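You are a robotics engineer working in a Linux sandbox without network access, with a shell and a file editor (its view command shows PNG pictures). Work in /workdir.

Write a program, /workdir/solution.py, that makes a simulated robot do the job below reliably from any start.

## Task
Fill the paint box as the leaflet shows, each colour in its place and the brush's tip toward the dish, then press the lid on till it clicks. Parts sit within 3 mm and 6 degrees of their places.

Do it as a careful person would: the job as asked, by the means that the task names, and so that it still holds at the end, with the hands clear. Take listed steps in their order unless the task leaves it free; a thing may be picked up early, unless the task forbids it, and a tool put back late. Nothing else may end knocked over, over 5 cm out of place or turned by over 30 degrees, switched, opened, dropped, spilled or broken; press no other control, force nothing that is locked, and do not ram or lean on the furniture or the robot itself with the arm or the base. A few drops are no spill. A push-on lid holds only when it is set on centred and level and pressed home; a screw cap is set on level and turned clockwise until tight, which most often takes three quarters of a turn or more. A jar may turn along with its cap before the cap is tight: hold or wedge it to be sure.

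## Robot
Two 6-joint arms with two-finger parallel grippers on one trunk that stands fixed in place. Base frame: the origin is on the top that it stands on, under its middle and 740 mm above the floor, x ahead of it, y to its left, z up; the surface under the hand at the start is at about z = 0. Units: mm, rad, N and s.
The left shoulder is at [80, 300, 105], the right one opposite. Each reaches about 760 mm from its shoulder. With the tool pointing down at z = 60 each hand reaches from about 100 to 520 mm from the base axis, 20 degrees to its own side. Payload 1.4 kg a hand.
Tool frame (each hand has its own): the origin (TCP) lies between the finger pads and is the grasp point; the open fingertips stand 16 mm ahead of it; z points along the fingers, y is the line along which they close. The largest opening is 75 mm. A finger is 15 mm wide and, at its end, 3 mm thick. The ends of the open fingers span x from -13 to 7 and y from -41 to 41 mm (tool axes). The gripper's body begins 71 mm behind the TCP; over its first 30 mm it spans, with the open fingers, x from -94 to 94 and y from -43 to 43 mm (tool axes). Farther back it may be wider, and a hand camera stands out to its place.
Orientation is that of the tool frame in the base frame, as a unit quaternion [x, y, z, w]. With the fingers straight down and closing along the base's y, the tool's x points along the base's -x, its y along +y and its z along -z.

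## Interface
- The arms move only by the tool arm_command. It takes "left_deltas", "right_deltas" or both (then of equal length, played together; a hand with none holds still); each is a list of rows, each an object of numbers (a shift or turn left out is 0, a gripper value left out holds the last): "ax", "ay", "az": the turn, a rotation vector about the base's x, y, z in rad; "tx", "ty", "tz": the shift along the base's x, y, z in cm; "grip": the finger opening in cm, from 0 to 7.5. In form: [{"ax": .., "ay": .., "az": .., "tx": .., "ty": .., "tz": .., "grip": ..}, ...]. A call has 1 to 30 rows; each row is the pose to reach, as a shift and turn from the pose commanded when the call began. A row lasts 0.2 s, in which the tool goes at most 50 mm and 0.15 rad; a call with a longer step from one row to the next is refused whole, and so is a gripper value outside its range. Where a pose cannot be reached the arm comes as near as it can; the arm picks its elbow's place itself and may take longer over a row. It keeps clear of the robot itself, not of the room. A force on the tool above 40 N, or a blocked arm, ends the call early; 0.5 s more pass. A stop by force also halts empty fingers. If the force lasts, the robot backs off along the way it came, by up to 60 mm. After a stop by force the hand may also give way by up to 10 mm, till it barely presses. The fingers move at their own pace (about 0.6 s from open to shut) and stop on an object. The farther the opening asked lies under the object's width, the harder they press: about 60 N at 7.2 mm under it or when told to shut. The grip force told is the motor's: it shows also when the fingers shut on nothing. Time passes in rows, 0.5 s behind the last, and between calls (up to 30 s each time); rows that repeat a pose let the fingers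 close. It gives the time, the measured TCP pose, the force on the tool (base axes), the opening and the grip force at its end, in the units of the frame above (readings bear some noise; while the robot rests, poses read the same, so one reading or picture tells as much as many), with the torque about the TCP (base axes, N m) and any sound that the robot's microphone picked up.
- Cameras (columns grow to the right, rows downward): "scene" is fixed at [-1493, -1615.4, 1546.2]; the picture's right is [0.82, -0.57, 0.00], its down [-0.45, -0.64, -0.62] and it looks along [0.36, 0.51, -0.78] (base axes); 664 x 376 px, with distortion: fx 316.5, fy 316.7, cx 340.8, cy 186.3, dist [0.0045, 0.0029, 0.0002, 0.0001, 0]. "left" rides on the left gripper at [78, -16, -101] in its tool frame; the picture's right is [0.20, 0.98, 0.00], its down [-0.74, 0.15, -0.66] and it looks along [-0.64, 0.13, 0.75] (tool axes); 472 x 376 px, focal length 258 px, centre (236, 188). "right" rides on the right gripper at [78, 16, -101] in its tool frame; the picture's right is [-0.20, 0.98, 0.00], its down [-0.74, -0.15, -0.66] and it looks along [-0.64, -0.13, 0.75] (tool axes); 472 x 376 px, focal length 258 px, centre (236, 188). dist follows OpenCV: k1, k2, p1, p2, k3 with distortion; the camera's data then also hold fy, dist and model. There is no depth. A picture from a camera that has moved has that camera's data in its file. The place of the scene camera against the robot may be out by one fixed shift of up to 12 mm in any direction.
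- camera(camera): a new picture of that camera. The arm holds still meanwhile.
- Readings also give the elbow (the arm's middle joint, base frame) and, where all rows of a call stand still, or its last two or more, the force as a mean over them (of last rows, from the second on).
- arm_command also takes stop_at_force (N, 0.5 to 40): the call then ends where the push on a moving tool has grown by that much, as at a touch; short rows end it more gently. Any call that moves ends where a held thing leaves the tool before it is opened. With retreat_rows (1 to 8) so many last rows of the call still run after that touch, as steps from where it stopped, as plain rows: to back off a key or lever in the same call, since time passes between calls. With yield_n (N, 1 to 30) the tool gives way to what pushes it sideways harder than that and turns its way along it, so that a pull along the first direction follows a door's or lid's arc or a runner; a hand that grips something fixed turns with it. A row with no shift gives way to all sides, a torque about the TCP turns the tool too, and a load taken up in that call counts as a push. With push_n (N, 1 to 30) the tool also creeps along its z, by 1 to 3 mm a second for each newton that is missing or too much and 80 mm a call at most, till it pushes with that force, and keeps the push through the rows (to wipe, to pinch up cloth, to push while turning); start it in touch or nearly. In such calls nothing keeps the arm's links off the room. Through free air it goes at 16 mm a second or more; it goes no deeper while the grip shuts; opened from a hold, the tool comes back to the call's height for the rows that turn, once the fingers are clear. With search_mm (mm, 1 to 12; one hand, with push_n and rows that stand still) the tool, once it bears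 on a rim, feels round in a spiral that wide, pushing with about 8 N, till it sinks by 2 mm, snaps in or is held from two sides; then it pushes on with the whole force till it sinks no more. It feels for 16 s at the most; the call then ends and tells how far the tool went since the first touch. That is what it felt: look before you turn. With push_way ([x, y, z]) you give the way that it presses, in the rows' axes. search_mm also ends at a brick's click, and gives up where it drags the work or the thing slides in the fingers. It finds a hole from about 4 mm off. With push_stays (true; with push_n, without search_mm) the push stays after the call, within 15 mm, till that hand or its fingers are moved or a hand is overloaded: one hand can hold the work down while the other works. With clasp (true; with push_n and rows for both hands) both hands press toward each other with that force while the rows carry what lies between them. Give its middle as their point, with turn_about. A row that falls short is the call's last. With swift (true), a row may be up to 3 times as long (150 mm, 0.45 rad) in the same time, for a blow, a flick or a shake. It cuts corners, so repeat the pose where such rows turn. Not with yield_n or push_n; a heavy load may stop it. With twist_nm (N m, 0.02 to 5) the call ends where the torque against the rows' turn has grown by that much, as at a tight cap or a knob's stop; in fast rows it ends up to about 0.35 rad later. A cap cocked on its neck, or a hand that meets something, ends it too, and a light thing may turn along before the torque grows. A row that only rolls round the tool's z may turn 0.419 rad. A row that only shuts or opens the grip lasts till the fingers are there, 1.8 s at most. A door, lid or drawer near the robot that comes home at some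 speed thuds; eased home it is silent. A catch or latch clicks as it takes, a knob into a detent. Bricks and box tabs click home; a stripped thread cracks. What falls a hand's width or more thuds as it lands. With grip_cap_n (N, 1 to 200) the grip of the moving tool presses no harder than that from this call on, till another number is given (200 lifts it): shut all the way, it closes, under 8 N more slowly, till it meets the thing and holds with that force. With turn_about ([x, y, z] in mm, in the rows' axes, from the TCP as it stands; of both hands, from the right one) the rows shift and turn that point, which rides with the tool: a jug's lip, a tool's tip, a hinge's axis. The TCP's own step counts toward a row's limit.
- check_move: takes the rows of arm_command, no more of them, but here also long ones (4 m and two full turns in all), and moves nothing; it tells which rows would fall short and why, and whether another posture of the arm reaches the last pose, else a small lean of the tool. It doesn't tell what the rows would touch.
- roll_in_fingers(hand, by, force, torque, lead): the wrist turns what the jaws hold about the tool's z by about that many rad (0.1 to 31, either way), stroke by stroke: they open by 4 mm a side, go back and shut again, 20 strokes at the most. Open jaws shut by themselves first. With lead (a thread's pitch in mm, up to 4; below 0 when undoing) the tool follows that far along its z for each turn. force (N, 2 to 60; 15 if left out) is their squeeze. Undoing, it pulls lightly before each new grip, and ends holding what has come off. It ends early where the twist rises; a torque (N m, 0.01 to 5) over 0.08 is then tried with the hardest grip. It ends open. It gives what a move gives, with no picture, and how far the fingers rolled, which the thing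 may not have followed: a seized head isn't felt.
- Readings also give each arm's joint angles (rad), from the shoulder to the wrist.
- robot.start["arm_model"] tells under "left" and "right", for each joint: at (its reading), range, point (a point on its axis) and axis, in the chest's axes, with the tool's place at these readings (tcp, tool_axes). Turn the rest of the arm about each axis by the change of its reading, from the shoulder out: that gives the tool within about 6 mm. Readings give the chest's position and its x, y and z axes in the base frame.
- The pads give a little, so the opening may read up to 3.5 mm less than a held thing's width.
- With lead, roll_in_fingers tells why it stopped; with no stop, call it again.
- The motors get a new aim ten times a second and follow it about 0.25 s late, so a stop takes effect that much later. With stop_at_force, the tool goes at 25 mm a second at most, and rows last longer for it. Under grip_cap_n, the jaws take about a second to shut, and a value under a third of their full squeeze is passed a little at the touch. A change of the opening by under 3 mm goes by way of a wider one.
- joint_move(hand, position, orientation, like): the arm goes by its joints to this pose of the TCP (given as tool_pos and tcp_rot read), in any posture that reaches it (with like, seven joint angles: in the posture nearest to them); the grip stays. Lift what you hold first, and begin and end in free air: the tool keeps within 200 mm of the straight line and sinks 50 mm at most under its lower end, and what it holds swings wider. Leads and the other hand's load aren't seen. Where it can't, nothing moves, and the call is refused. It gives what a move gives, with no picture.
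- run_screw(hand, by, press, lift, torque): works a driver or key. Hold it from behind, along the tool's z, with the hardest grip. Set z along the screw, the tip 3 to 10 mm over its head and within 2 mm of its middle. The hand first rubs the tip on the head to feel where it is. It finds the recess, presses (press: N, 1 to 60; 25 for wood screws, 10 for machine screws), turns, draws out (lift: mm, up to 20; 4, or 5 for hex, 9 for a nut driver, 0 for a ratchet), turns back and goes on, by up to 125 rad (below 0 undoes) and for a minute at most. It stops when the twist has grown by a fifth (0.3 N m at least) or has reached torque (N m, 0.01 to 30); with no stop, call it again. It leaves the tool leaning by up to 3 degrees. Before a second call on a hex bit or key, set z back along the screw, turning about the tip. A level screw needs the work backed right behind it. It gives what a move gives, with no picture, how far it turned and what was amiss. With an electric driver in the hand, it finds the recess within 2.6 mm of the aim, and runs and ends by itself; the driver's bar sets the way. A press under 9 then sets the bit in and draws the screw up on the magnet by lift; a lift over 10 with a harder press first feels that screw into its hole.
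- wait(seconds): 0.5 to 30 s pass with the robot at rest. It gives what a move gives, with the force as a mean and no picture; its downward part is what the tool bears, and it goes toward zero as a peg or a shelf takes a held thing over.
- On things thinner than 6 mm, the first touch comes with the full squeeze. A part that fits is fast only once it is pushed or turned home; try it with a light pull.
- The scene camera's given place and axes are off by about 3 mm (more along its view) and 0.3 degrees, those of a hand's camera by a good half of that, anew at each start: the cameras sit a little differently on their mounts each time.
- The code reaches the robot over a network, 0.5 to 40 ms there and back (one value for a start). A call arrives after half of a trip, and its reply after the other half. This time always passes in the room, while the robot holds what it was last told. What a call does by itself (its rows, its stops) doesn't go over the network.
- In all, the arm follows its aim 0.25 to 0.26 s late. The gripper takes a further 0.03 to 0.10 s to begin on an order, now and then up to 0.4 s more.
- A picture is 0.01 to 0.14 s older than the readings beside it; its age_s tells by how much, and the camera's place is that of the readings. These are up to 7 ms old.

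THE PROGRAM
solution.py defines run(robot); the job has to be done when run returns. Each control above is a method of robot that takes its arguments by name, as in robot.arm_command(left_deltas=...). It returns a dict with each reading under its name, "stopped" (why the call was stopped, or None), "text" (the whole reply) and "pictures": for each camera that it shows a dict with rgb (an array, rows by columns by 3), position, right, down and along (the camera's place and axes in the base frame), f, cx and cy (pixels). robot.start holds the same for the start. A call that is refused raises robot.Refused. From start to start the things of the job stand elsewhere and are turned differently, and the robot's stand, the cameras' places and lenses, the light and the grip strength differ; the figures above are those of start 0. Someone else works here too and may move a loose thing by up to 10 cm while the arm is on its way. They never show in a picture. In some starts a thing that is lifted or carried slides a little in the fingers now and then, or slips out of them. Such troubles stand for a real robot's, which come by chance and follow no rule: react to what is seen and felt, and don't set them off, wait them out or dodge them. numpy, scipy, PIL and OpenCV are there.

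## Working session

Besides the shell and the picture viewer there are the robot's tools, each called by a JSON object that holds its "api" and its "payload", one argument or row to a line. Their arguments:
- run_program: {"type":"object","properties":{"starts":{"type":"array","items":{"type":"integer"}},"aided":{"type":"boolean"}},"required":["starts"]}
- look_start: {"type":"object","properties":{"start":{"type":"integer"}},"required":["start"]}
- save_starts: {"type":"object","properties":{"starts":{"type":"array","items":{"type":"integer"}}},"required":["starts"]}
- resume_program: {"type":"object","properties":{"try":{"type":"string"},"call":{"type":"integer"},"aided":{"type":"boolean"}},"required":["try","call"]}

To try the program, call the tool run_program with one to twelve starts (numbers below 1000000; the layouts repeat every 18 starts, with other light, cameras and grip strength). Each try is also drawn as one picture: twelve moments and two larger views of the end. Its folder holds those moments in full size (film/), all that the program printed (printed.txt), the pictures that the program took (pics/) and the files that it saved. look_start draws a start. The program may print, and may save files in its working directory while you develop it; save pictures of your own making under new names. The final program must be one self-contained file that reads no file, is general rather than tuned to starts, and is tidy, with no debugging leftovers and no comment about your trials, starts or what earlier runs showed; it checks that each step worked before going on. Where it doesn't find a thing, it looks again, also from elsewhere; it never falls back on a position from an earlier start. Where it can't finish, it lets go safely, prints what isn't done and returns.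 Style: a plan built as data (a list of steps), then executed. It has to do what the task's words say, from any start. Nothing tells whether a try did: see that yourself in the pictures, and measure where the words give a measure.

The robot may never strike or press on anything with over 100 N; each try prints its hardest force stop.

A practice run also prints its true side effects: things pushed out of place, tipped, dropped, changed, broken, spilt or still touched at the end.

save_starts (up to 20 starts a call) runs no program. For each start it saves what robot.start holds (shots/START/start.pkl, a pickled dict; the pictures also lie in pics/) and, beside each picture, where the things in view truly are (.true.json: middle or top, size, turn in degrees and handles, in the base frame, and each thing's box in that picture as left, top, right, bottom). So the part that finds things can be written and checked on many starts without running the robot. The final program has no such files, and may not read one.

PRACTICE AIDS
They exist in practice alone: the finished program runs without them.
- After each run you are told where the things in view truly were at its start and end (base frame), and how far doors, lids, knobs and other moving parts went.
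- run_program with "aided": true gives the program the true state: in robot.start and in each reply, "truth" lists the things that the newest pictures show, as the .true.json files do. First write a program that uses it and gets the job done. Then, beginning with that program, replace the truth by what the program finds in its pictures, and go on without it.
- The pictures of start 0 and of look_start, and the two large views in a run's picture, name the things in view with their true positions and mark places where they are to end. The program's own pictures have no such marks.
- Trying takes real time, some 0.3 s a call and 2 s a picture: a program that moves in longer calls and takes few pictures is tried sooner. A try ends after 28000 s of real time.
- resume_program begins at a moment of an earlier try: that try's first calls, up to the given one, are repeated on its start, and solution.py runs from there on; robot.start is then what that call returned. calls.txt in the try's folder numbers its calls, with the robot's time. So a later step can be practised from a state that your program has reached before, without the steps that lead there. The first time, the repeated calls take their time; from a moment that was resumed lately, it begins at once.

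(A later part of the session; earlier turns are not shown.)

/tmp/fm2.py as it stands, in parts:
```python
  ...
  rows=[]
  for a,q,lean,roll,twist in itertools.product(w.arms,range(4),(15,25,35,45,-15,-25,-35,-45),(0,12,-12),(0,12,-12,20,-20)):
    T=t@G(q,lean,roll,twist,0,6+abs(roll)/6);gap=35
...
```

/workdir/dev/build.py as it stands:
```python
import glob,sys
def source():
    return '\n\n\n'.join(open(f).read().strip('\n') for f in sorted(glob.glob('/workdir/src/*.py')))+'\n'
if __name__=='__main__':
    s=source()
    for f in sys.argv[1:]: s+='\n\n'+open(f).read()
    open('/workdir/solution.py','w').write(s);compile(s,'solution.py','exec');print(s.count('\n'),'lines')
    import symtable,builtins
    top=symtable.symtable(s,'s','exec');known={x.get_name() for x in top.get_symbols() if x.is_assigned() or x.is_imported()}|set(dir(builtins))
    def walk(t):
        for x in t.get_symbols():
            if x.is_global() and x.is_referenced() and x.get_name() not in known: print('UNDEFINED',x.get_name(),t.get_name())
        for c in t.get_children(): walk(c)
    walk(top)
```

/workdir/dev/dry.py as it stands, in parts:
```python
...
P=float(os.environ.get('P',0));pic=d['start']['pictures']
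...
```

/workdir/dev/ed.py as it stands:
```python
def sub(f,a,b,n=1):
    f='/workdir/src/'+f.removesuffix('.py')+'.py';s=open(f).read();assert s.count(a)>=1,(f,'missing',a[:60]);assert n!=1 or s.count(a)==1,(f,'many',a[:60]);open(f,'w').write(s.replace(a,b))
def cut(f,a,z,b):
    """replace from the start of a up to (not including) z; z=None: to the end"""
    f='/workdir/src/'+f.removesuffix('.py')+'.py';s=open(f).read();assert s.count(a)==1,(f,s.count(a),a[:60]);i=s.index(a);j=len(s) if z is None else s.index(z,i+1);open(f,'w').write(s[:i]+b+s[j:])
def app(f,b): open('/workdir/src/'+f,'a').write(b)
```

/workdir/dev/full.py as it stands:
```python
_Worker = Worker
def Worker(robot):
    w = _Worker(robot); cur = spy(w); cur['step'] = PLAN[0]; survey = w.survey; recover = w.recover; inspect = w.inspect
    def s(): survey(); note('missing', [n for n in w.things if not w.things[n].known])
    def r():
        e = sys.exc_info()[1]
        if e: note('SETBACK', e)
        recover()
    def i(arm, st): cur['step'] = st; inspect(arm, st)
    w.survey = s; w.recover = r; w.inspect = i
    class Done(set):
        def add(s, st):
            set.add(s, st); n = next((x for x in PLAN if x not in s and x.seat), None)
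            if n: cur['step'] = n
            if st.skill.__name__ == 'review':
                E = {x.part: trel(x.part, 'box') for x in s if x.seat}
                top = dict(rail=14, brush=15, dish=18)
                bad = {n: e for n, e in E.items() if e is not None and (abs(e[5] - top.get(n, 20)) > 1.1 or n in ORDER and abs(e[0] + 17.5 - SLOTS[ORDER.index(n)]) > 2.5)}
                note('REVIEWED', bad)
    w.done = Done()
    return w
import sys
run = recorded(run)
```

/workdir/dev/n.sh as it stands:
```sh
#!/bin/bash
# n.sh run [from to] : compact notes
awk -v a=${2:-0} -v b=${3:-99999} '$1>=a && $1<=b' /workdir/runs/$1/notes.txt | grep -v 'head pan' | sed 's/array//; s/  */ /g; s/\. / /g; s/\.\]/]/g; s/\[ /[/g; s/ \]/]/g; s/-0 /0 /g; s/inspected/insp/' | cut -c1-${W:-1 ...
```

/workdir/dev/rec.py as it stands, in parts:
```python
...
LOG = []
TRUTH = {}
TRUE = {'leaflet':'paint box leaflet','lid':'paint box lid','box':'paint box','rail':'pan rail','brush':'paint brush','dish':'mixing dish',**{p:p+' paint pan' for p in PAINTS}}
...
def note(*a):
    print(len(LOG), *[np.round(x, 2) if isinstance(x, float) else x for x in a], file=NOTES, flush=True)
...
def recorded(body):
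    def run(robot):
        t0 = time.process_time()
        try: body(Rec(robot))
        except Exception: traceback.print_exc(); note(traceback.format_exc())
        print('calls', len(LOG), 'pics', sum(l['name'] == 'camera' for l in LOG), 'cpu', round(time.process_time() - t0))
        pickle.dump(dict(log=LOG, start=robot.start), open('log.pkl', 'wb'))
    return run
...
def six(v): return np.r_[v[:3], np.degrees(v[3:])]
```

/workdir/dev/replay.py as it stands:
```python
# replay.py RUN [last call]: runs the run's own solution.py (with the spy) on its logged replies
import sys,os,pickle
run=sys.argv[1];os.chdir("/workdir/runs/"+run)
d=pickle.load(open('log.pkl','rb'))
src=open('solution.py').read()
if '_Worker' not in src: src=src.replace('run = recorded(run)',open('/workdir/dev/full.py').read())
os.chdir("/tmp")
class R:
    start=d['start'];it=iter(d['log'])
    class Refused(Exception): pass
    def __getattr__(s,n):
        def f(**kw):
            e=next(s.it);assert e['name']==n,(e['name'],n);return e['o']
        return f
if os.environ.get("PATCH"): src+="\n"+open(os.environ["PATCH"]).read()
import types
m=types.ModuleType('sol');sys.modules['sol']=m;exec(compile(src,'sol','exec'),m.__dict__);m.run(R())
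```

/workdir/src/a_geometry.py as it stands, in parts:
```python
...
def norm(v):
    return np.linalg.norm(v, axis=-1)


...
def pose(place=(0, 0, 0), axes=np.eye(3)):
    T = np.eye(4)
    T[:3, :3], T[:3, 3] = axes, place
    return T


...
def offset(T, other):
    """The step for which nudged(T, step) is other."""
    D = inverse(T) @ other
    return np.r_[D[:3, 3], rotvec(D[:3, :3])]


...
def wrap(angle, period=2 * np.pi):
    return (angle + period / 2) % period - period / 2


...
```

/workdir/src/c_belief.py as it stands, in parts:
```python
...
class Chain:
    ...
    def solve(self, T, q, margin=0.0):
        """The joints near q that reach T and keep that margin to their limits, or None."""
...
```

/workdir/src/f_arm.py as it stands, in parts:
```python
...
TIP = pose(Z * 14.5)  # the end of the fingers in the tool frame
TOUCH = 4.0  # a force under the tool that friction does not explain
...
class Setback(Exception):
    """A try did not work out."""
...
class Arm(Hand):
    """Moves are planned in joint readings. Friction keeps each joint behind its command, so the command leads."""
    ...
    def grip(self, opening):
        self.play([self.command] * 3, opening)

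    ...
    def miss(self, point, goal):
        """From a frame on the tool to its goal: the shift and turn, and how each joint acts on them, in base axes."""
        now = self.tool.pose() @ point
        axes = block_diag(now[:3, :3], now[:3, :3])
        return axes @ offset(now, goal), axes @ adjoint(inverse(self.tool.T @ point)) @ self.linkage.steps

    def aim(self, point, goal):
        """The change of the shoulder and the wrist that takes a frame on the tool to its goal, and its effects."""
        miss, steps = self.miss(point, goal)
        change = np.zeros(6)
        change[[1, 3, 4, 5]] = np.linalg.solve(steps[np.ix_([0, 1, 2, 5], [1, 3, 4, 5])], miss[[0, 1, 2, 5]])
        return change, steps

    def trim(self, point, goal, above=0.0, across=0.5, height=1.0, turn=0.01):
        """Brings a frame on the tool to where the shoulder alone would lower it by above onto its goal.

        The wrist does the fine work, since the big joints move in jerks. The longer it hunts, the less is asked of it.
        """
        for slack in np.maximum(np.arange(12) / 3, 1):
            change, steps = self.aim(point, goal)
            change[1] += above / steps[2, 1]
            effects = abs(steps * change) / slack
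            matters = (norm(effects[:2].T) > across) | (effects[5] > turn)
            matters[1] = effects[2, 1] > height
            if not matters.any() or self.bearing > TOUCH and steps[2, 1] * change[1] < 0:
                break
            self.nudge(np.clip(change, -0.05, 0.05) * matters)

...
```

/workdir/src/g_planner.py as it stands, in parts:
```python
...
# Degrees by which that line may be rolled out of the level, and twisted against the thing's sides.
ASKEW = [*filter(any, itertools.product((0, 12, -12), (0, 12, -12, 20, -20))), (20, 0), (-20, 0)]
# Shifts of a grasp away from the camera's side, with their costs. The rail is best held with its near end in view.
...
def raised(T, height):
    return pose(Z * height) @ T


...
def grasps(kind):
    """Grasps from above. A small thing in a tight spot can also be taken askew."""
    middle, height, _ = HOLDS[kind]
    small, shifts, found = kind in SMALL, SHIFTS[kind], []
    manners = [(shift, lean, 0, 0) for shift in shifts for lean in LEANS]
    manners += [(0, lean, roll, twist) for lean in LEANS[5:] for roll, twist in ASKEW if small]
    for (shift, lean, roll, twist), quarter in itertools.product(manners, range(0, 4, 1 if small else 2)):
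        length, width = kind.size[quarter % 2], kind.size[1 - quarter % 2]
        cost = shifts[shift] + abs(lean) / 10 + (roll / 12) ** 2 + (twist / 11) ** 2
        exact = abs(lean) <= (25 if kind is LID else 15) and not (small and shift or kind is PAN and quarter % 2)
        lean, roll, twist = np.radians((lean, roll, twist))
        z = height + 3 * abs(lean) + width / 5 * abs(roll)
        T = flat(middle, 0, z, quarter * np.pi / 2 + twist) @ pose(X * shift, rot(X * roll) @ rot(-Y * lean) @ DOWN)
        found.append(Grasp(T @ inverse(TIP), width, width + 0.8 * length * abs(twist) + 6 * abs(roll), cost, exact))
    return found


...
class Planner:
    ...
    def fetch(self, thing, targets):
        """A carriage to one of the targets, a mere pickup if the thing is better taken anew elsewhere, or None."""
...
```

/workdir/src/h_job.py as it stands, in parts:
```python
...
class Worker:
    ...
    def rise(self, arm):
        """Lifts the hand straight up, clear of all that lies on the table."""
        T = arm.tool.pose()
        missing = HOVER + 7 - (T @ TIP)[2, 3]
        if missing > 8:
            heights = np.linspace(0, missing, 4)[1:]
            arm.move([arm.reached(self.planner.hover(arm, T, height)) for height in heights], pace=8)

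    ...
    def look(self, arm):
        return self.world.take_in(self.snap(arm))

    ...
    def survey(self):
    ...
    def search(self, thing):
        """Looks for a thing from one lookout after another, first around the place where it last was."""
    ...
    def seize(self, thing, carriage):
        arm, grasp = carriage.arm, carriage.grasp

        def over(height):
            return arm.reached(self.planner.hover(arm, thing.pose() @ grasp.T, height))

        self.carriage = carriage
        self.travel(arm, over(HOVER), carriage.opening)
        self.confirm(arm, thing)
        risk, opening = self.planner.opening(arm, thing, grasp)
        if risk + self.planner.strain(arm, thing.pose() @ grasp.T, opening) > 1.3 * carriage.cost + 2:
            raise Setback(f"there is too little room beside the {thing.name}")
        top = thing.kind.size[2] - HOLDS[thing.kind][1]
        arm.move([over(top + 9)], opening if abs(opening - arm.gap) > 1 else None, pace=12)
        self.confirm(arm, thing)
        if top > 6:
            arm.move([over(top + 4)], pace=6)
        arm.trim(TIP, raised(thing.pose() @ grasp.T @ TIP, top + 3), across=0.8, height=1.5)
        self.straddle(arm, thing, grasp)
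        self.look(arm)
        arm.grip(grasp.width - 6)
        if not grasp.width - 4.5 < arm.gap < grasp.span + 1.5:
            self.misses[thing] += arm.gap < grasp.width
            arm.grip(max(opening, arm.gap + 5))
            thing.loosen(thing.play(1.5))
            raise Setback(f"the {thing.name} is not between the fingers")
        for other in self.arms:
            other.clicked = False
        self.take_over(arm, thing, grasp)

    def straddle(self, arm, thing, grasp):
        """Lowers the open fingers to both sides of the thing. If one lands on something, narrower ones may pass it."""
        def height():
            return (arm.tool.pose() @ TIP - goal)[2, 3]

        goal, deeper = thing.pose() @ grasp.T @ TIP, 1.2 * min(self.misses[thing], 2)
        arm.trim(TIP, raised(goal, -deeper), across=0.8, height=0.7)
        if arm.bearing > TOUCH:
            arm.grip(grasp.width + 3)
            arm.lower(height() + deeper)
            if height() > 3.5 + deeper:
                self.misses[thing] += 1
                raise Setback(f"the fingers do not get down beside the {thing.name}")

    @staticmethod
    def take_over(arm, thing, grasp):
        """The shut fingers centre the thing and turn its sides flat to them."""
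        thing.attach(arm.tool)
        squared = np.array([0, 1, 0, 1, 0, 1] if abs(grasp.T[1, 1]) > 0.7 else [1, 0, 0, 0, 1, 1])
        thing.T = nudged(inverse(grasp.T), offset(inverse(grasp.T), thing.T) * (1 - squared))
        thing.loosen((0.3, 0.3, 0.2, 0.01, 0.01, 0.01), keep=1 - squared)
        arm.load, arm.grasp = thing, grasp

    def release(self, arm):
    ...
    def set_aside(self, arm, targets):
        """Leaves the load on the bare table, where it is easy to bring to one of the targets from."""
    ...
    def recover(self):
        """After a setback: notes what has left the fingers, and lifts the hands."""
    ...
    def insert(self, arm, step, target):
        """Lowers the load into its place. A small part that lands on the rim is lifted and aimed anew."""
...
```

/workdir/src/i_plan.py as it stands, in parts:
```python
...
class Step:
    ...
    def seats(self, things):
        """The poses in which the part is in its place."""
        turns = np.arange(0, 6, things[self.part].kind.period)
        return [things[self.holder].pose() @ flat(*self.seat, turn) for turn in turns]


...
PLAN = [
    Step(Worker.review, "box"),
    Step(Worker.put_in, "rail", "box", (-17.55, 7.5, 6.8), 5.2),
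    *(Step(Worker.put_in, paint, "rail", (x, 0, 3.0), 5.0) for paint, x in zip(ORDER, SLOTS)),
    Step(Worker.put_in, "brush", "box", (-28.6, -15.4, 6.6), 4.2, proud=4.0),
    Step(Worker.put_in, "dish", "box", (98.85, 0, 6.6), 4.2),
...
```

View /tmp/a.png

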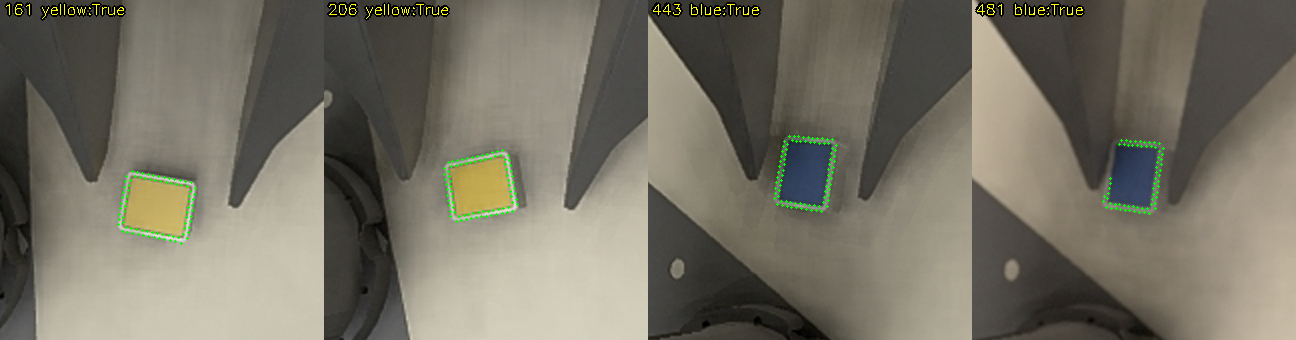

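```bash
cd /workdir && cat > /tmp/p.py <<'E'
_n=Arm.nudge;_t=Arm.trim;_g=Arm.grip;_s=Worker.straddle;C={}
A,B=map(int,os.environ['R'].split()) if (os:=__import__('os')) else 0
def t(s,p,g,**k): C['g']=g;return _t(s,p,g,**k)
def n(s,c):
    q=s.q;_n(s,c)
    if A<=len(LOG)<=B: print(len(LOG),'asked',(c*1e3).round(),'went',((s.q-q)*1e3).round(),'miss',s.miss(TIP,C['g'])[0][:3].round(1),'spare',np.minimum(s.q-s.chain.low,s.chain.high-s.q).min().round(2))
def st(w,a,th,g): C['f']=lambda:(offset(a.tool.pose()@TIP,th.pose()@g.T@TIP),th.pose()[2,3],(a.tool.pose()@TIP)[2,3],a.miss(TIP,np.eye(4))[1][:3,[1,2,3]].T.round());return _s(w,a,th,g)
def g(s,o):
    if A<=len(LOG)<=B: f=C['f']();print(len(LOG),'grip',o,'tool-frame miss',six(f[0]).round(1),'z',round(f[1],1),round(f[2],1),f[3].tolist())
    if len(LOG)>B: os._exit(0)
    _g(s,o)
Arm.nudge=n;Arm.trim=t;Arm.grip=g;Worker.straddle=st
E
(R="148 207" PATCH=/tmp/p.py python3 -u dev/replay.py 035_start162 > /tmp/o1 & R="437 444" PATCH=/tmp/p.py python3 -u dev/replay.py 035_start74 > /tmp/o2; wait); cat /tmp/o1 /tmp/o2 | sed 's/  */ /g; s/\. / /g; s/\.0//g'; sed -i 's/(15,25,35,45,-15,-25,-35,-45)/(15,25,35,45,-15,-25,-35,-40)/; s/\[:9\]/[:7]/' /tmp/fm2.py; python3 /tmp/fm2.py
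```

```text
yellow [130. 308.] -103.0
  10.3 l q2 -35/0/-12 st 5.3 spare 0.40@3 stand F12 B11 robot F11 B12
  10.6 l q2 -35/0/-20 st 4.6 spare 0.39@3 stand F13 B18 robot F12 B13
  10.7 l q2 -40/0/-12 st 5.2 spare 0.38@3 stand F13 B13 robot F11 B16
  11.0 l q2 -40/0/-20 st 4.5 spare 0.37@3 stand F13 B20 robot F12 B13
  11.8 l q2 -35/12/-12 st 4.8 spare 0.35@3 stand F14 B25 robot F12 B12
  12.1 l q2 -40/12/-12 st 4.6 spare 0.34@3 stand F14 B25 robot F12 B17
  12.2 l q2 -35/12/-20 st 4.2 spare 0.35@3 stand F14 B30 robot F13 B17
blue [124. 323.] -66.0
  11.8 l q1 -15/12/12 st 6.8 spare 0.41@3 stand F10 B29 robot F19 B8
  12.1 l q1 -25/12/12 st 6.1 spare 0.38@3 stand F10 B34 robot F19 B9
  12.1 l q1 -35/12/12 st 5.1 spare 0.34@3 stand F11 B39 robot F20 B13
  12.5 l q1 -40/12/12 st 5.0 spare 0.31@3 stand F11 B42 robot F20 B16
  12.6 l q1 -15/12/20 st 6.6 spare 0.41@3 stand F9 B26 robot F16 B9
  12.9 l q1 -40/12/0 st 6.9 spare 0.31@3 stand F14 B51 robot F24 B8
  13.3 l q1 -25/12/20 st 6.3 spare 0.38@3 stand F9 B30 robot F16 B17
teal [ 86. 183.] 90.0
  8.9 l q2 -25/0/0 st 6.4 spare 0.40@3 stand F9 B39 robot F68 B9
  9.6 l q2 -35/0/0 st 6.1 spare 0.31@3 stand F9 B49 robot F72 B11
  9.7 r q0 35/0/0 st 6.2 spare 1.22@3 stand F9 B34 robot F71 B29
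  9.9 l q2 -40/0/0 st 5.9 spare 0.26@3 stand F10 B53 robot F72 B10
  10.2 r q0 45/0/0 st 5.7 spare 1.08@2 stand F10 B40 robot F72 B26
  10.8 l q2 -25/-12/0 st 6.3 spare 0.36@3 stand F9 B40 robot F66 B12
  11.3 l q2 -25/0/12 st 7.3 spare 0.39@3 stand F7 B39 robot F72 B14Traceback (most recent call last):
  File "/workdir/dev/replay.py", line 17, in <module>
    m=types.ModuleType('sol');sys.modules['sol']=m;exec(compile(src,'sol','exec'),m.__dict__);m.run(R())
                                                   ~~~~^^^^^^^^^^^^^^^^^^^^^^^^^^^^^^^^^^^^^^
  File "sol", line 2069, in <module>
AttributeError: 'function' object has no attribute 'straddle'
Traceback (most recent call last):
  File "/workdir/dev/replay.py", line 17, in <module>
    m=types.ModuleType('sol');sys.modules['sol']=m;exec(compile(src,'sol','exec'),m.__dict__);m.run(R())
                                                   ~~~~^^^^^^^^^^^^^^^^^^^^^^^^^^^^^^^^^^^^^^
  File "sol", line 2069, in <module>
AttributeError: 'function' object has no attribute 'straddle'
```

```bash
cd /workdir && sed -i 's/Worker\.straddle/_Worker.straddle/g' /tmp/p.py; (R="148 207" PATCH=/tmp/p.py python3 -u dev/replay.py 035_start162 > /tmp/o1 & R="437 444" PATCH=/tmp/p.py python3 -u dev/replay.py 035_start74 > /tmp/o2; wait); cat /tmp/o1 /tmp/o2 | sed 's/  */ /g; s/\. / /g; s/\.0 / /g'
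```

```text
151 asked [ 0 50 0 -26 23 14.] went [ 0 42 1 -18 27 18.] miss [-0.4 -1.7 -2.6] spare 0.33
152 asked [ 0 0 0 -9 -0 -0.] went [ 1 1 0 -5 -1 3.] miss [-1 -2.2 -1.8] spare 0.33
153 asked [ 0 0 0 -5 -0 -0.] went [-0 -1 0 -5 -1 -1.] miss [-1.5 -2.8 -1 ] spare 0.34
154 asked [ 0 50 0 -33 -0 -0.] went [ 2 33 2 -30 0 0.] miss [-2.5 -4.3 -2.8] spare 0.37
155 asked [ 0 50 0 -5 -0 -0.] went [ 0 0 0 -0 0 0.] miss [-2.5 -4.3 -2.7] spare 0.37
156 asked [ 0 50 0 -5 -0 -0.] went [-0 -0 0 0 0 -0.] miss [-2.4 -4.2 -2.7] spare 0.37
157 asked [ 0 50 0 -5 -0 -0.] went [-0 -0 0 0 0 -0.] miss [-2.3 -4.1 -2.7] spare 0.37
158 asked [ 0 50 0 -0 -0 -0.] went [-1 2 3 1 -1 2.] miss [-1.6 -3 -2.7] spare 0.37
159 asked [ 0 50 0 -0 -0 -0.] went [-0 -0 1 -0 0 -0.] miss [-1.5 -2.8 -2.7] spare 0.37
160 asked [ 0 48 0 -0 -0 -0.] went [ 2 -0 0 -0 -0 -0.] miss [-1.5 -2.8 -2.7] spare 0.37
161 grip 13 tool-frame miss [ 1.3 0.9 4.2 2 -1.1 1.7] z 0.1 10.4 [[-55.0, -77.0, -34.0], [-210.0, -289.0, -6.0], [-106.0, -147.0, 174.0]]
162 grip 35 tool-frame miss [ 1.1 0.9 4.2 2 -1.1 1.8] z 0.1 10.6 [[-55.0, -76.0, -33.0], [-210.0, -289.0, -6.0], [-106.0, -147.0, 174.0]]
190 asked [ 0 50 0 -28 22 21.] went [ 2 12 -1 -15 21 27.] miss [-5 -3.6 -6.4] spare 0.27
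191 asked [ 0 50 0 -12 0 -0.] went [ 3 3 1 -3 -1 1.] miss [-5.2 -3.6 -5.8] spare 0.28
192 asked [ 0 50 0 -10 0 -0.] went [-0 1 0 0 -1 -0.] miss [-5.1 -3.5 -5.8] spare 0.28
193 asked [ 0 50 0 -10 0 -0.] went [ 3 2 0 -2 -1 1.] miss [-5.2 -3.4 -5.4] spare 0.28
194 asked [ 0 50 0 -8 0 -0.] went [-1 4 0 -1 1 0.] miss [-5 -3.3 -4.9] spare 0.28
195 asked [ 0 50 0 -7 0 -0.] went [ 0 5 -1 -1 -0 -0.] miss [-4.9 -3.2 -4.6] spare 0.28
196 asked [ 0 50 0 -0 0 -0.] went [ 1 9 1 0 -0 2.] miss [-4.3 -2.6 -4.2] spare 0.28
197 asked [ 0 50 0 -42 0 -0.] went [ 0 11 2 -36 -1 0.] miss [-8.4 -5.7 -6.9] spare 0.32
198 asked [ 0 50 0 -7 0 -0.] went [-1 2 -0 -5 1 0.] miss [-8.8 -6.2 -5.9] spare 0.32
199 asked [ 0 50 0 -0 0 -0.] went [ 1 9 1 0 -0 -0.] miss [-8 -5.5 -5.5] spare 0.32
200 asked [ 0 50 0 -0 0 -0.] went [-1 17 1 -1 0 0.] miss [-6.8 -4.6 -4.5] spare 0.32
201 asked [ 0 50 0 -0 0 -0.] went [ 1 16 -0 0 -0 1.] miss [-5.7 -3.6 -3.8] spare 0.32
202 asked [ 0 50 0 -0 0 -0.] went [ 0 13 0 -0 0 1.] miss [-4.8 -2.9 -3.2] spare 0.32
203 asked [ 0 50 0 -0 0 -0.] went [-1 6 0 -0 -0 -1.] miss [-4.4 -2.5 -2.9] spare 0.32
204 asked [ 0 50 0 -0 0 -0.] went [ 2 7 1 -0 0 -0.] miss [-3.7 -2 -2.5] spare 0.32
205 asked [ 0 49 0 -0 0 -0.] went [-1 7 1 -1 -1 0.] miss [-3.2 -1.5 -2.1] spare 0.32
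206 grip 13 tool-frame miss [ 1.6 1.7 3.1 2 -0.4 1.6] z 1.9 11.5 [[-73.0, -58.0, -39.0], [-277.0, -220.0, 5.0], [-138.0, -109.0, 184.0]]
207 grip 40.7246799465414 tool-frame miss [ 0.7 1.5 3.1 2.2 -0.5 1.4] z 1.9 12.1 [[-73.0, -57.0, -38.0], [-278.0, -218.0, 6.0], [-138.0, -108.0, 184.0]]
calls 414 pics 50 cpu 64
calls 395 pics 90 cpu 37Traceback (most recent call last):
  File "sol", line 1960, in run
  File "sol", line 1899, in carry_out
  File "sol", line 1862, in put_in
  File "sol", line 1781, in insert
  File "sol", line 2018, in f
  File "sol", line 1738, in line_up
  File "sol", line 2071, in t
  File "sol", line 1180, in trim
  File "sol", line 2073, in n
  File "sol", line 1132, in nudge
  File "sol", line 1070, in play
  File "sol", line 1990, in f
  File "/workdir/dev/replay.py", line 13, in f
    e=next(s.it);assert e['name']==n,(e['name'],n);return e['o']
                        ^^^^^^^^^^^^
AssertionError: ('camera', 'arm_command')

During handling of the above exception, another exception occurred:

Traceback (most recent call last):
  File "sol", line 2006, in run
  File "sol", line 1967, in run
  File "sol", line 1918, in withdraw
  File "sol", line 2018, in f
  File "sol", line 1695, in set_aside
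  File "sol", line 1457, in relay
  File "sol", line 1385, in cheapest
  File "sol", line 1385, in <genexpr>
  File "sol", line 1059, in can_work
  File "sol", line 1050, in hindrance
  File "sol", line 1990, in f
  File "/workdir/dev/replay.py", line 13, in f
    e=next(s.it);assert e['name']==n,(e['name'],n);return e['o']
                        ^^^^^^^^^^^^
AssertionError: ('camera', 'check_move')
Traceback (most recent call last):
  File "sol", line 1899, in carry_out
  File "sol", line 1861, in put_in
  File "sol", line 1845, in bring
sol.Setback: the yellow or its place is out of reach

During handling of the above exception, another exception occurred:

Traceback (most recent call last):
  File "sol", line 1960, in run
  File "sol", line 1910, in carry_out
  File "sol", line 2052, in r
  File "sol", line 1715, in recover
  File "sol", line 1070, in play
  File "sol", line 1990, in f
  File "/workdir/dev/replay.py", line 13, in f
    e=next(s.it);assert e['name']==n,(e['name'],n);return e['o']
                        ^^^^^^^^^^^^
AssertionError: ('check_move', 'arm_command')

During handling of the above exception, another exception occurred:

Traceback (most recent call last):
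  File "sol", line 2006, in run
  File "sol", line 1967, in run
  File "sol", line 1914, in withdraw
  File "sol", line 2052, in r
  File "sol", line 1715, in recover
  File "sol", line 1070, in play
  File "sol", line 1990, in f
  File "/workdir/dev/replay.py", line 13, in f
    e=next(s.it);assert e['name']==n,(e['name'],n);return e['o']
                        ^^^^^^^^^^^^
AssertionError: ('check_move', 'arm_command')
```

```bash
cd /workdir && cat > /tmp/e.py <<'E'
import sys;sys.path.insert(0,'/workdir/dev')
from ed import *
g='g_planner';h='h_job';f='f_arm'
cut(h,"    def straddle(","    @staticmethod\n    def take_over",'''    def straddle(self, arm, thing, grasp):
        """Lowers the open fingers to both sides of the thing. If one lands on something, narrower ones may pass it."""
        deeper = 1.2 * min(self.misses[thing], 2)
        for _ in range(2):
            goal = thing.pose() @ grasp.T @ TIP
            arm.trim(TIP, raised(goal, -deeper), across=0.8, height=0.7)
            if arm.bearing > TOUCH:
                arm.grip(grasp.span + 2)
                arm.trim(TIP, raised(goal, -deeper), across=0.8, height=0.7)
            self.look(arm)
            miss = (arm.tool.pose() @ TIP - thing.pose() @ grasp.T @ TIP)[:3, 3]
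            if max(miss[2], norm(miss[:2]) / 2) < 1.8 + 0.3 * len(self.planner.failures):
                return
        raise Setback(f"the fingers do not get down beside the {thing.name}")

''')
sub(h,'''        self.straddle(arm, thing, grasp)
        self.look(arm)
''','''        self.straddle(arm, thing, grasp)
''')
cut(f,"    def aim(","    def trim(",'''    def aim(self, point, goal):
        """The change of the wrist and one big joint that takes a frame on the tool to its goal, and their effects.

        That joint is the shoulder, except right by the arm's stand, where the shoulder hardly lowers the tool.
        """
        miss, steps = self.miss(point, goal)
        change, joints = np.zeros(6), [1 if steps[2, 1] < -65 else 2, 3, 4, 5]
        change[joints] = np.linalg.solve(steps[np.ix_([0, 1, 2, 5], joints)], miss[[0, 1, 2, 5]])
        return change, steps

''')
sub(f,"steps[2, 1] * change[1] < 0","steps[2] @ change < 0")
sub(g,"ASKEW = [*filter(any, itertools.product((0, 12, -12), (0, 12, -12, 20, -20))), (20, 0), (-20, 0)]","ASKEW = list(filter(any, itertools.product((0, 12, -12), (0, 12, -12, 20, -20))))")
sub(g,"LEANS[5:]","LEANS[3:]")
sub(g,"(twist / 11) ** 2","(twist / 12) ** 2")
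E
python3 /tmp/e.py; python3 dev/dry.py 0 2 | tail -4
cat > dev/hard.py <<'E'
# only the pan nearest to a stand: take it and set it aside
def body(robot):
    w = Worker(robot); w.survey(); P = w.planner
    b = w.box.pose()[:2, 3]; t = w.things[min((norm(b - p), n) for p, n in (((194, 157), 'yellow'), ((234, 186), 'blue'), ((199, 104), 'teal')))[1]]
    st = next(s for s in PLAN if s.part == t.name)
    def tru(): x = TRUTH.get(TRUE[t.name]); return x and (x['centre'], x['yaw'], x['tilt'])
    for _ in range(10):
        c = None
        try:
            if not t.known: w.search(t)
            c = P.fetch(t, st.seats(w.things))
            if not c: t.known = False; raise Setback('out of reach')
            R = c.grasp.T[:3, :3]
            note('HARD', t.name, c.arm.side, round(c.cost, 1), c.grasp.width, np.degrees([-np.arcsin(R[2, 0]), np.arcsin(R[2, 1]), wrap(np.arctan2(R[1, 1], R[0, 1]), np.pi / 2)]).round(), round(c.grasp.cost, 1))
            w.seize(t, c); note('HARD  held', tru()); w.rise(c.arm); w.set_aside(c.arm, st.seats(w.things)); note('HARD  done', tru()); break
        except Setback as e:
            note('HARD  !', e, tru()); P.failures.append(c); w.recover()
            if w.laden: w.set_aside(w.laden, []); break
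run = recorded(body)
E
python3 dev/build.py dev/rec.py dev/hard.py
```

```text
The paint box is filled and its lid has clicked shut.
2 300 calls 46 s
The paint box is filled and its lid has clicked shut.
0 301 calls 72 s
2066 lines
```

{"api": "run_program", "payload": {
  "starts": [162,1008,90,180,74,92,110,10],
  "aided": true
}}

```text
start 162: the program ran to its end; ended at 182 s after 131 calls; force stops 0; side effects: none; picture: runs/036_start162/film.png
truly, at the start (base frame, mm): paint box middle [194.0, 157.0, 5.0], turned 171.0 degrees; pan rail middle [373.0, 118.0, 4.0], turned -79.0 degrees; brown paint pan middle [404.0, -136.0, 6.0], turned -139.0 degrees; black paint pan middle [565.0, 306.0, 6.0], turned -53.0 degrees; mixing dish middle [433.0, -52.0, 6.0], turned -105.0 degrees; paint brush middle [423.0, 347.0, 13.0], turned -84.0 degrees; paint box lid middle [455.0, 120.0, 10.0], turned -87.0 degrees; grey paint pan middle [326.0, 340.0, 10.0], turned -83.0 degrees; brush rest middle [421.0, 369.0, 6.0], turned -84.0 degrees; paint pan tray middle [299.0, 390.0, 6.0], turned -90.0 degrees; paint pan tray middle [200.0, -96.0, 6.0], turned -90.0 degrees; paint box leaflet middle [607.0, 33.0, 133.0], turned -91.0 degrees
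truly, at the end (base frame, mm): paint box middle [194.0, 157.0, 5.0], turned 171.0 degrees; pan rail middle [373.0, 118.0, 4.0], turned -79.0 degrees; yellow paint pan middle [159.0, 35.0, 6.0], turned -140.0 degrees; red paint pan middle [229.0, 265.0, 6.0], turned 35.0 degrees; purple paint pan middle [221.0, 83.0, 6.0], turned -44.0 degrees; mixing dish middle [433.0, -52.0, 6.0], turned -105.0 degrees; paint box lid middle [455.0, 120.0, 10.0], turned -87.0 degrees; paint pan tray middle [198.0, -97.0, 6.0], turned -90.0 degrees; paint pan tray middle [299.0, 390.0, 6.0], turned -90.0 degrees; paint box leaflet middle [607.0, 33.0, 133.0], turned -91.0 degrees
calls 131 pics 29 cpu 23

start 1008: the program ran to its end; ended at 180 s after 124 calls; force stops 0; side effects: none; picture: runs/036_start1008/film.png
truly, at the start (base frame, mm): paint box middle [194.0, 157.0, 5.0], turned 171.0 degrees; pan rail middle [373.0, 118.0, 4.0], turned -79.0 degrees; brown paint pan middle [404.0, -136.0, 6.0], turned -139.0 degrees; black paint pan middle [565.0, 306.0, 6.0], turned -53.0 degrees; mixing dish middle [433.0, -52.0, 6.0], turned -105.0 degrees; paint brush middle [423.0, 347.0, 13.0], turned -84.0 degrees; paint box lid middle [455.0, 120.0, 10.0], turned -87.0 degrees; grey paint pan middle [326.0, 340.0, 10.0], turned -83.0 degrees; brush rest middle [421.0, 369.0, 6.0], turned -84.0 degrees; paint pan tray middle [299.0, 390.0, 6.0], turned -90.0 degrees; paint pan tray middle [200.0, -96.0, 6.0], turned -90.0 degrees; paint box leaflet middle [607.0, 33.0, 133.0], turned -91.0 degrees
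truly, at the end (base frame, mm): paint box middle [194.0, 157.0, 5.0], turned 171.0 degrees; pan rail middle [373.0, 118.0, 4.0], turned -79.0 degrees; yellow paint pan middle [160.0, 34.0, 6.0], turned -139.0 degrees; orange paint pan middle [345.0, -119.0, 6.0], turned -154.0 degrees; red paint pan middle [229.0, 265.0, 6.0], turned 35.0 degrees; purple paint pan middle [221.0, 83.0, 6.0], turned -44.0 degrees; brown paint pan middle [404.0, -136.0, 6.0], turned -139.0 degrees; mixing dish middle [433.0, -52.0, 6.0], turned -105.0 degrees; paint brush middle [423.0, 347.0, 13.0], turned -84.0 degrees; paint box lid middle [455.0, 120.0, 10.0], turned -87.0 degrees; paint pan tray middle [197.0, -98.0, 6.0], turned -90.0 degrees; paint pan tray middle [299.0, 390.0, 6.0], turned -90.0 degrees; paint box leaflet middle [607.0, 33.0, 133.0], turned -91.0 degrees
calls 124 pics 29 cpu 22

start 90: the program ran to its end; ended at 188 s after 136 calls; force stops 0; side effects: none; picture: runs/036_start90/film.png
truly, at the start (base frame, mm): paint box middle [194.0, 157.0, 5.0], turned 171.0 degrees; pan rail middle [373.0, 118.0, 4.0], turned -79.0 degrees; brown paint pan middle [404.0, -136.0, 6.0], turned -139.0 degrees; black paint pan middle [565.0, 306.0, 6.0], turned -53.0 degrees; paint brush middle [423.0, 347.0, 13.0], turned -84.0 degrees; paint box lid middle [455.0, 120.0, 10.0], turned -87.0 degrees; grey paint pan middle [326.0, 340.0, 10.0], turned -83.0 degrees; brush rest middle [421.0, 369.0, 6.0], turned -84.0 degrees; paint pan tray middle [299.0, 390.0, 6.0], turned -90.0 degrees; paint pan tray middle [200.0, -96.0, 6.0], turned -90.0 degrees; paint box leaflet middle [607.0, 33.0, 133.0], turned -91.0 degrees
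truly, at the end (base frame, mm): paint box middle [194.0, 157.0, 5.0], turned 171.0 degrees; yellow paint pan middle [228.0, 532.0, 6.0], turned -151.0 degrees; red paint pan middle [229.0, 265.0, 6.0], turned 35.0 degrees; teal paint pan middle [375.0, 545.0, 6.0], turned -7.0 degrees; paint box lid middle [455.0, 120.0, 10.0], turned -87.0 degrees; paint pan tray middle [299.0, 390.0, 6.0], turned -90.0 degrees; paint pan tray middle [200.0, -96.0, 6.0], turned -90.0 degrees
calls 136 pics 31 cpu 23

start 180: the program ran to its end; ended at 225 s after 163 calls; force stops 0; side effects: none; picture: runs/036_start180/film.png
truly, at the start (base frame, mm): paint box middle [194.0, 157.0, 5.0], turned 171.0 degrees; pan rail middle [373.0, 118.0, 4.0], turned -79.0 degrees; brown paint pan middle [404.0, -136.0, 6.0], turned -139.0 degrees; black paint pan middle [565.0, 306.0, 6.0], turned -53.0 degrees; mixing dish middle [433.0, -52.0, 6.0], turned -105.0 degrees; paint brush middle [423.0, 347.0, 13.0], turned -84.0 degrees; paint box lid middle [455.0, 120.0, 10.0], turned -87.0 degrees; grey paint pan middle [326.0, 340.0, 10.0], turned -83.0 degrees; brush rest middle [421.0, 369.0, 6.0], turned -84.0 degrees; paint pan tray middle [299.0, 390.0, 6.0], turned -90.0 degrees; paint pan tray middle [200.0, -96.0, 6.0], turned -90.0 degrees; paint box leaflet middle [607.0, 33.0, 133.0], turned -91.0 degrees
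truly, at the end (base frame, mm): paint box middle [194.0, 157.0, 5.0], turned 171.0 degrees; pan rail middle [373.0, 118.0, 4.0], turned -79.0 degrees; yellow paint pan middle [162.0, 45.0, 6.0], turned 180.0 degrees; orange paint pan middle [345.0, -119.0, 6.0], turned -154.0 degrees; red paint pan middle [229.0, 265.0, 6.0], turned 35.0 degrees; purple paint pan middle [221.0, 83.0, 6.0], turned -44.0 degrees; blue paint pan middle [481.0, 405.0, 6.0], turned 77.0 degrees; brown paint pan middle [404.0, -136.0, 6.0], turned -139.0 degrees; paint brush middle [423.0, 347.0, 13.0], turned -84.0 degrees; paint box lid middle [455.0, 120.0, 10.0], turned -87.0 degrees; paint pan tray middle [200.0, -96.0, 6.0], turned -90.0 degrees; grey paint pan middle [326.0, 340.0, 10.0], turned -83.0 degrees; paint pan tray middle [299.0, 390.0, 6.0], turned -90.0 degrees; brush rest middle [421.0, 369.0, 6.0], turned -84.0 degrees; paint box leaflet middle [607.0, 33.0, 133.0], turned -91.0 degrees
calls 163 pics 34 cpu 24

start 74: the program ran to its end; ended at 152 s after 106 calls; force stops 0; side effects: none; picture: runs/036_start74/film.png
truly, at the start (base frame, mm): paint box middle [234.0, 186.0, 5.0], turned 6.0 degrees; pan rail middle [500.0, 357.0, 4.0], turned -89.0 degrees; mixing dish middle [380.0, 107.0, 6.0], turned -72.0 degrees; paint brush middle [421.0, 332.0, 13.0], turned -90.0 degrees; paint box lid middle [468.0, 88.0, 10.0], turned 80.0 degrees; brush rest middle [421.0, 354.0, 6.0], turned -90.0 degrees; grey paint pan middle [326.0, 340.0, 10.0], turned -83.0 degrees; paint pan tray middle [299.0, 390.0, 6.0], turned -90.0 degrees; paint pan tray middle [299.0, -100.0, 6.0], turned -90.0 degrees; paint box leaflet middle [634.0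, 92.0, 133.0], turned -91.0 degrees
truly, at the end (base frame, mm): paint box middle [234.0, 186.0, 5.0], turned 6.0 degrees; pan rail middle [500.0, 357.0, 4.0], turned -89.0 degrees; pink paint pan middle [272.0, -251.0, 6.0], turned -103.0 degrees; blue paint pan middle [225.0, 529.0, 6.0], turned -130.0 degrees; paint box lid middle [468.0, 88.0, 10.0], turned 80.0 degrees; paint pan tray middle [299.0, 390.0, 6.0], turned -90.0 degrees; grey paint pan middle [326.0, 340.0, 10.0], turned -83.0 degrees; paint pan tray middle [299.0, -100.0, 6.0], turned -90.0 degrees
calls 106 pics 25 cpu 20

start 92: the program ran to its end; ended at 163 s after 120 calls; force stops 0; side effects: none; picture: runs/036_start92/film.png
truly, at the start (base frame, mm): paint box middle [234.0, 186.0, 5.0], turned 6.0 degrees; pan rail middle [500.0, 357.0, 4.0], turned -89.0 degrees; mixing dish middle [380.0, 107.0, 6.0], turned -72.0 degrees; paint brush middle [421.0, 332.0, 13.0], turned -90.0 degrees; paint box lid middle [468.0, 88.0, 10.0], turned 80.0 degrees; brush rest middle [421.0, 354.0, 6.0], turned -90.0 degrees; grey paint pan middle [326.0, 340.0, 10.0], turned -83.0 degrees; paint pan tray middle [299.0, 390.0, 6.0], turned -90.0 degrees; paint pan tray middle [299.0, -100.0, 6.0], turned -90.0 degrees; paint box leaflet middle [634.0, 92.0, 133.0], turned -91.0 degrees
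truly, at the end (base frame, mm): paint box middle [234.0, 186.0, 5.0], turned 6.0 degrees; pan rail middle [500.0, 357.0, 4.0], turned -89.0 degrees; pink paint pan middle [272.0, -251.0, 6.0], turned -103.0 degrees; blue paint pan middle [225.0, 528.0, 6.0], turned -130.0 degrees; paint box lid middle [468.0, 88.0, 10.0], turned 80.0 degrees; paint pan tray middle [299.0, 390.0, 6.0], turned -90.0 degrees; grey paint pan middle [326.0, 340.0, 10.0], turned -83.0 degrees; paint pan tray middle [299.0, -100.0, 6.0], turned -90.0 degrees
calls 120 pics 28 cpu 22

start 110: the program ran to its end; ended at 153 s after 105 calls; force stops 0; side effects: none; picture: runs/036_start110/film.png
truly, at the start (base frame, mm): paint box middle [234.0, 186.0, 5.0], turned 6.0 degrees; pan rail middle [500.0, 357.0, 4.0], turned -89.0 degrees; mixing dish middle [380.0, 107.0, 6.0], turned -72.0 degrees; paint brush middle [421.0, 332.0, 13.0], turned -90.0 degrees; paint box lid middle [468.0, 88.0, 10.0], turned 80.0 degrees; brush rest middle [421.0, 354.0, 6.0], turned -90.0 degrees; grey paint pan middle [326.0, 340.0, 10.0], turned -83.0 degrees; paint pan tray middle [299.0, 390.0, 6.0], turned -90.0 degrees; paint pan tray middle [299.0, -100.0, 6.0], turned -90.0 degrees; paint box leaflet middle [634.0, 92.0, 133.0], turned -91.0 degrees
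truly, at the end (base frame, mm): paint box middle [234.0, 186.0, 5.0], turned 6.0 degrees; pan rail middle [500.0, 357.0, 4.0], turned -89.0 degrees; pink paint pan middle [272.0, -251.0, 6.0], turned -103.0 degrees; blue paint pan middle [229.0, 526.0, 6.0], turned -131.0 degrees; paint box lid middle [468.0, 88.0, 10.0], turned 80.0 degrees; paint pan tray middle [299.0, 390.0, 6.0], turned -90.0 degrees; grey paint pan middle [326.0, 340.0, 10.0], turned -83.0 degrees; paint pan tray middle [299.0, -100.0, 6.0], turned -90.0 degrees
calls 105 pics 25 cpu 20

start 10: the program ran to its end; ended at 128 s after 88 calls; force stops 0; side effects: none; picture: runs/036_start10/film.png
truly, at the start (base frame, mm): paint box middle [199.0, 104.0, 5.0], turned -89.0 degrees; pan rail middle [273.0, 97.0, 4.0], turned -90.0 degrees; paint box lid middle [384.0, 96.0, 10.0], turned -96.0 degrees; paint pan tray middle [199.0, 340.0, 6.0], turned -90.0 degrees; paint box leaflet middle [543.0, 95.0, 133.0], turned -90.0 degrees; paint pan tray middle [199.0, -150.0, 6.0], turned -90.0 degrees
truly, at the end (base frame, mm): paint box middle [199.0, 104.0, 5.0], turned -89.0 degrees; pan rail middle [273.0, 97.0, 4.0], turned -90.0 degrees; blue paint pan middle [208.0, 466.0, 6.0], turned -99.0 degrees; teal paint pan middle [268.0, 468.0, 6.0], turned 114.0 degrees; brown paint pan middle [286.0, -279.0, 6.0], turned -75.0 degrees; black paint pan middle [320.0, 495.0, 6.0], turned 96.0 degrees; paint brush middle [306.0, 304.0, 13.0], turned -95.0 degrees; paint box lid middle [384.0, 96.0, 10.0], turned -96.0 degrees; paint pan tray middle [199.0, 340.0, 6.0], turned -90.0 degrees; brush rest middle [308.0, 326.0, 6.0], turned -95.0 degrees; grey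 paint pan middle [226.0, 290.0, 10.0], turned -83.0 degrees; paint pan tray middle [199.0, -150.0, 6.0], turned -90.0 degrees
calls 88 pics 23 cpu 22
```

```bash
cd /workdir; for r in runs/036_*; do echo $r; dev/n.sh $(basename $r) | grep -E "HARD|REPLY|REFUSED|SETB" | grep -v done | sed 's/\.0//g; s/HARD//; s/ hand out of reach, approached as far as the arm can//; s/REPLY None//; s/the arm would //' | cut -c1-90; done
```

```text
runs/036_start10
65  teal left 12.2 19 [-15 12 20] 5.3
76  held ([91, 184, 7], 111, 8)
runs/036_start1008
95  yellow right 16.4 16 [-34 12 -20] 7.3
110  held ([133, 308, 6], -121, 2)
runs/036_start110
75  blue left 12 16 [-24 12 20] 6.3
92  held ([128, 323, 6], -46, 7)
runs/036_start162
83  yellow left 13.8 19 [-35 0 0] 5.1
90  ["left: row 2 (row 2: meet the robot's body; short by 5 mm and 017
91  ! the left arm was stopped on its way ([135, 308, 6], -103, 0)
96  yellow right 15.1 16 [-34 12 -20] 7.3
103  ['right: row 2 (row 2: meet the other arm; short by 15 mm and 035
116  held ([132, 310, 6], -119, 4)
runs/036_start180
95  yellow right 16 16 [-34 12 -20] 7.3
117  held ([133, 312, 7], -125, 13)
132  ! the yellow is not where it was ([160, 40, 6], -151, 0)
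138  yellow left 0 19 [0 0 0] 0
150  held ([160, 40, 6], -151, 0)
runs/036_start74
75  blue left 11.6 16 [-24 12 20] 6.3
92  held ([126, 321, 6], -45, 7)
runs/036_start90
95  yellow left 16.2 19 [-35 0 0] 3.5
100  ! the yellow is not where it was ([123, 372, 6], -104, 0)
110  yellow left 7 16 [-24 -12 -0] 3.5
124  held ([123, 371, 7], -103, 15)
runs/036_start92
91  blue left 10.8 16 [-24 12 20] 6.3
106  held ([127, 322, 6], -44, 3)
```

```bash
cd /workdir && python3 dev/build.py && cp solution.py dev/final_037.py && awk 'length>120' solution.py | wc -l; python3 -m pyflakes solution.py 2>&1 | head; grep -n -E "open\(|pickle|truth|note\(|import " solution.py; tail -22 solution.py; head -12 runs/030_start1009/calls.txt | cut -c1-150
```

```text
1970 lines
0
python3.13: No module named pyflakes
1:import itertools
2:from collections import Counter, defaultdict, deque
3:from contextlib import suppress
4:from dataclasses import dataclass, replace
5:from functools import cache, cached_property
7:import cv2
8:import numpy as np
9:from scipy.linalg import block_diag
10:from scipy.spatial.transform import Rotation
    Step(Worker.review, "box"),
    Step(Worker.put_in, "rail", "box", (-17.55, 7.5, 6.8), 5.2),
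    *(Step(Worker.put_in, paint, "rail", (x, 0, 3.0), 5.0) for paint, x in zip(ORDER, SLOTS)),
    Step(Worker.put_in, "brush", "box", (-28.6, -15.4, 6.6), 4.2, proud=4.0),
    Step(Worker.put_in, "dish", "box", (98.85, 0, 6.6), 4.2),
    Step(Worker.review, "box"),
    Step(Worker.put_in, "lid", "box", (0, 0, 7.0), 4.0, back=1),
    Step(Worker.press_home, "lid", back=2),
]


def run(robot):
    worker = Worker(robot)
    try:
        worker.carry_out(PLAN)
    except (Defeat, Setback) as reason:
        left = [f"{step.skill.__name__.replace('_', ' ')} {step.part}" for step in PLAN if step not in worker.done]
        print(f"Stopped, as {reason}. Not done: {', '.join(left)}.")
    else:
        print("The paint box is filled and its lid has clicked shut.")
    finally:
        worker.withdraw()
1 0.1 s check_move
2 3.0 s arm_command
3 3.1 s check_move
4 10.1 s arm_command
5 10.8 s arm_command
6 10.8 s camera
7 10.9 s check_move
8 13.2 s arm_command
9 13.2 s camera
10 13.3 s check_move
11 15.6 s arm_command
12 15.7 s camera
```

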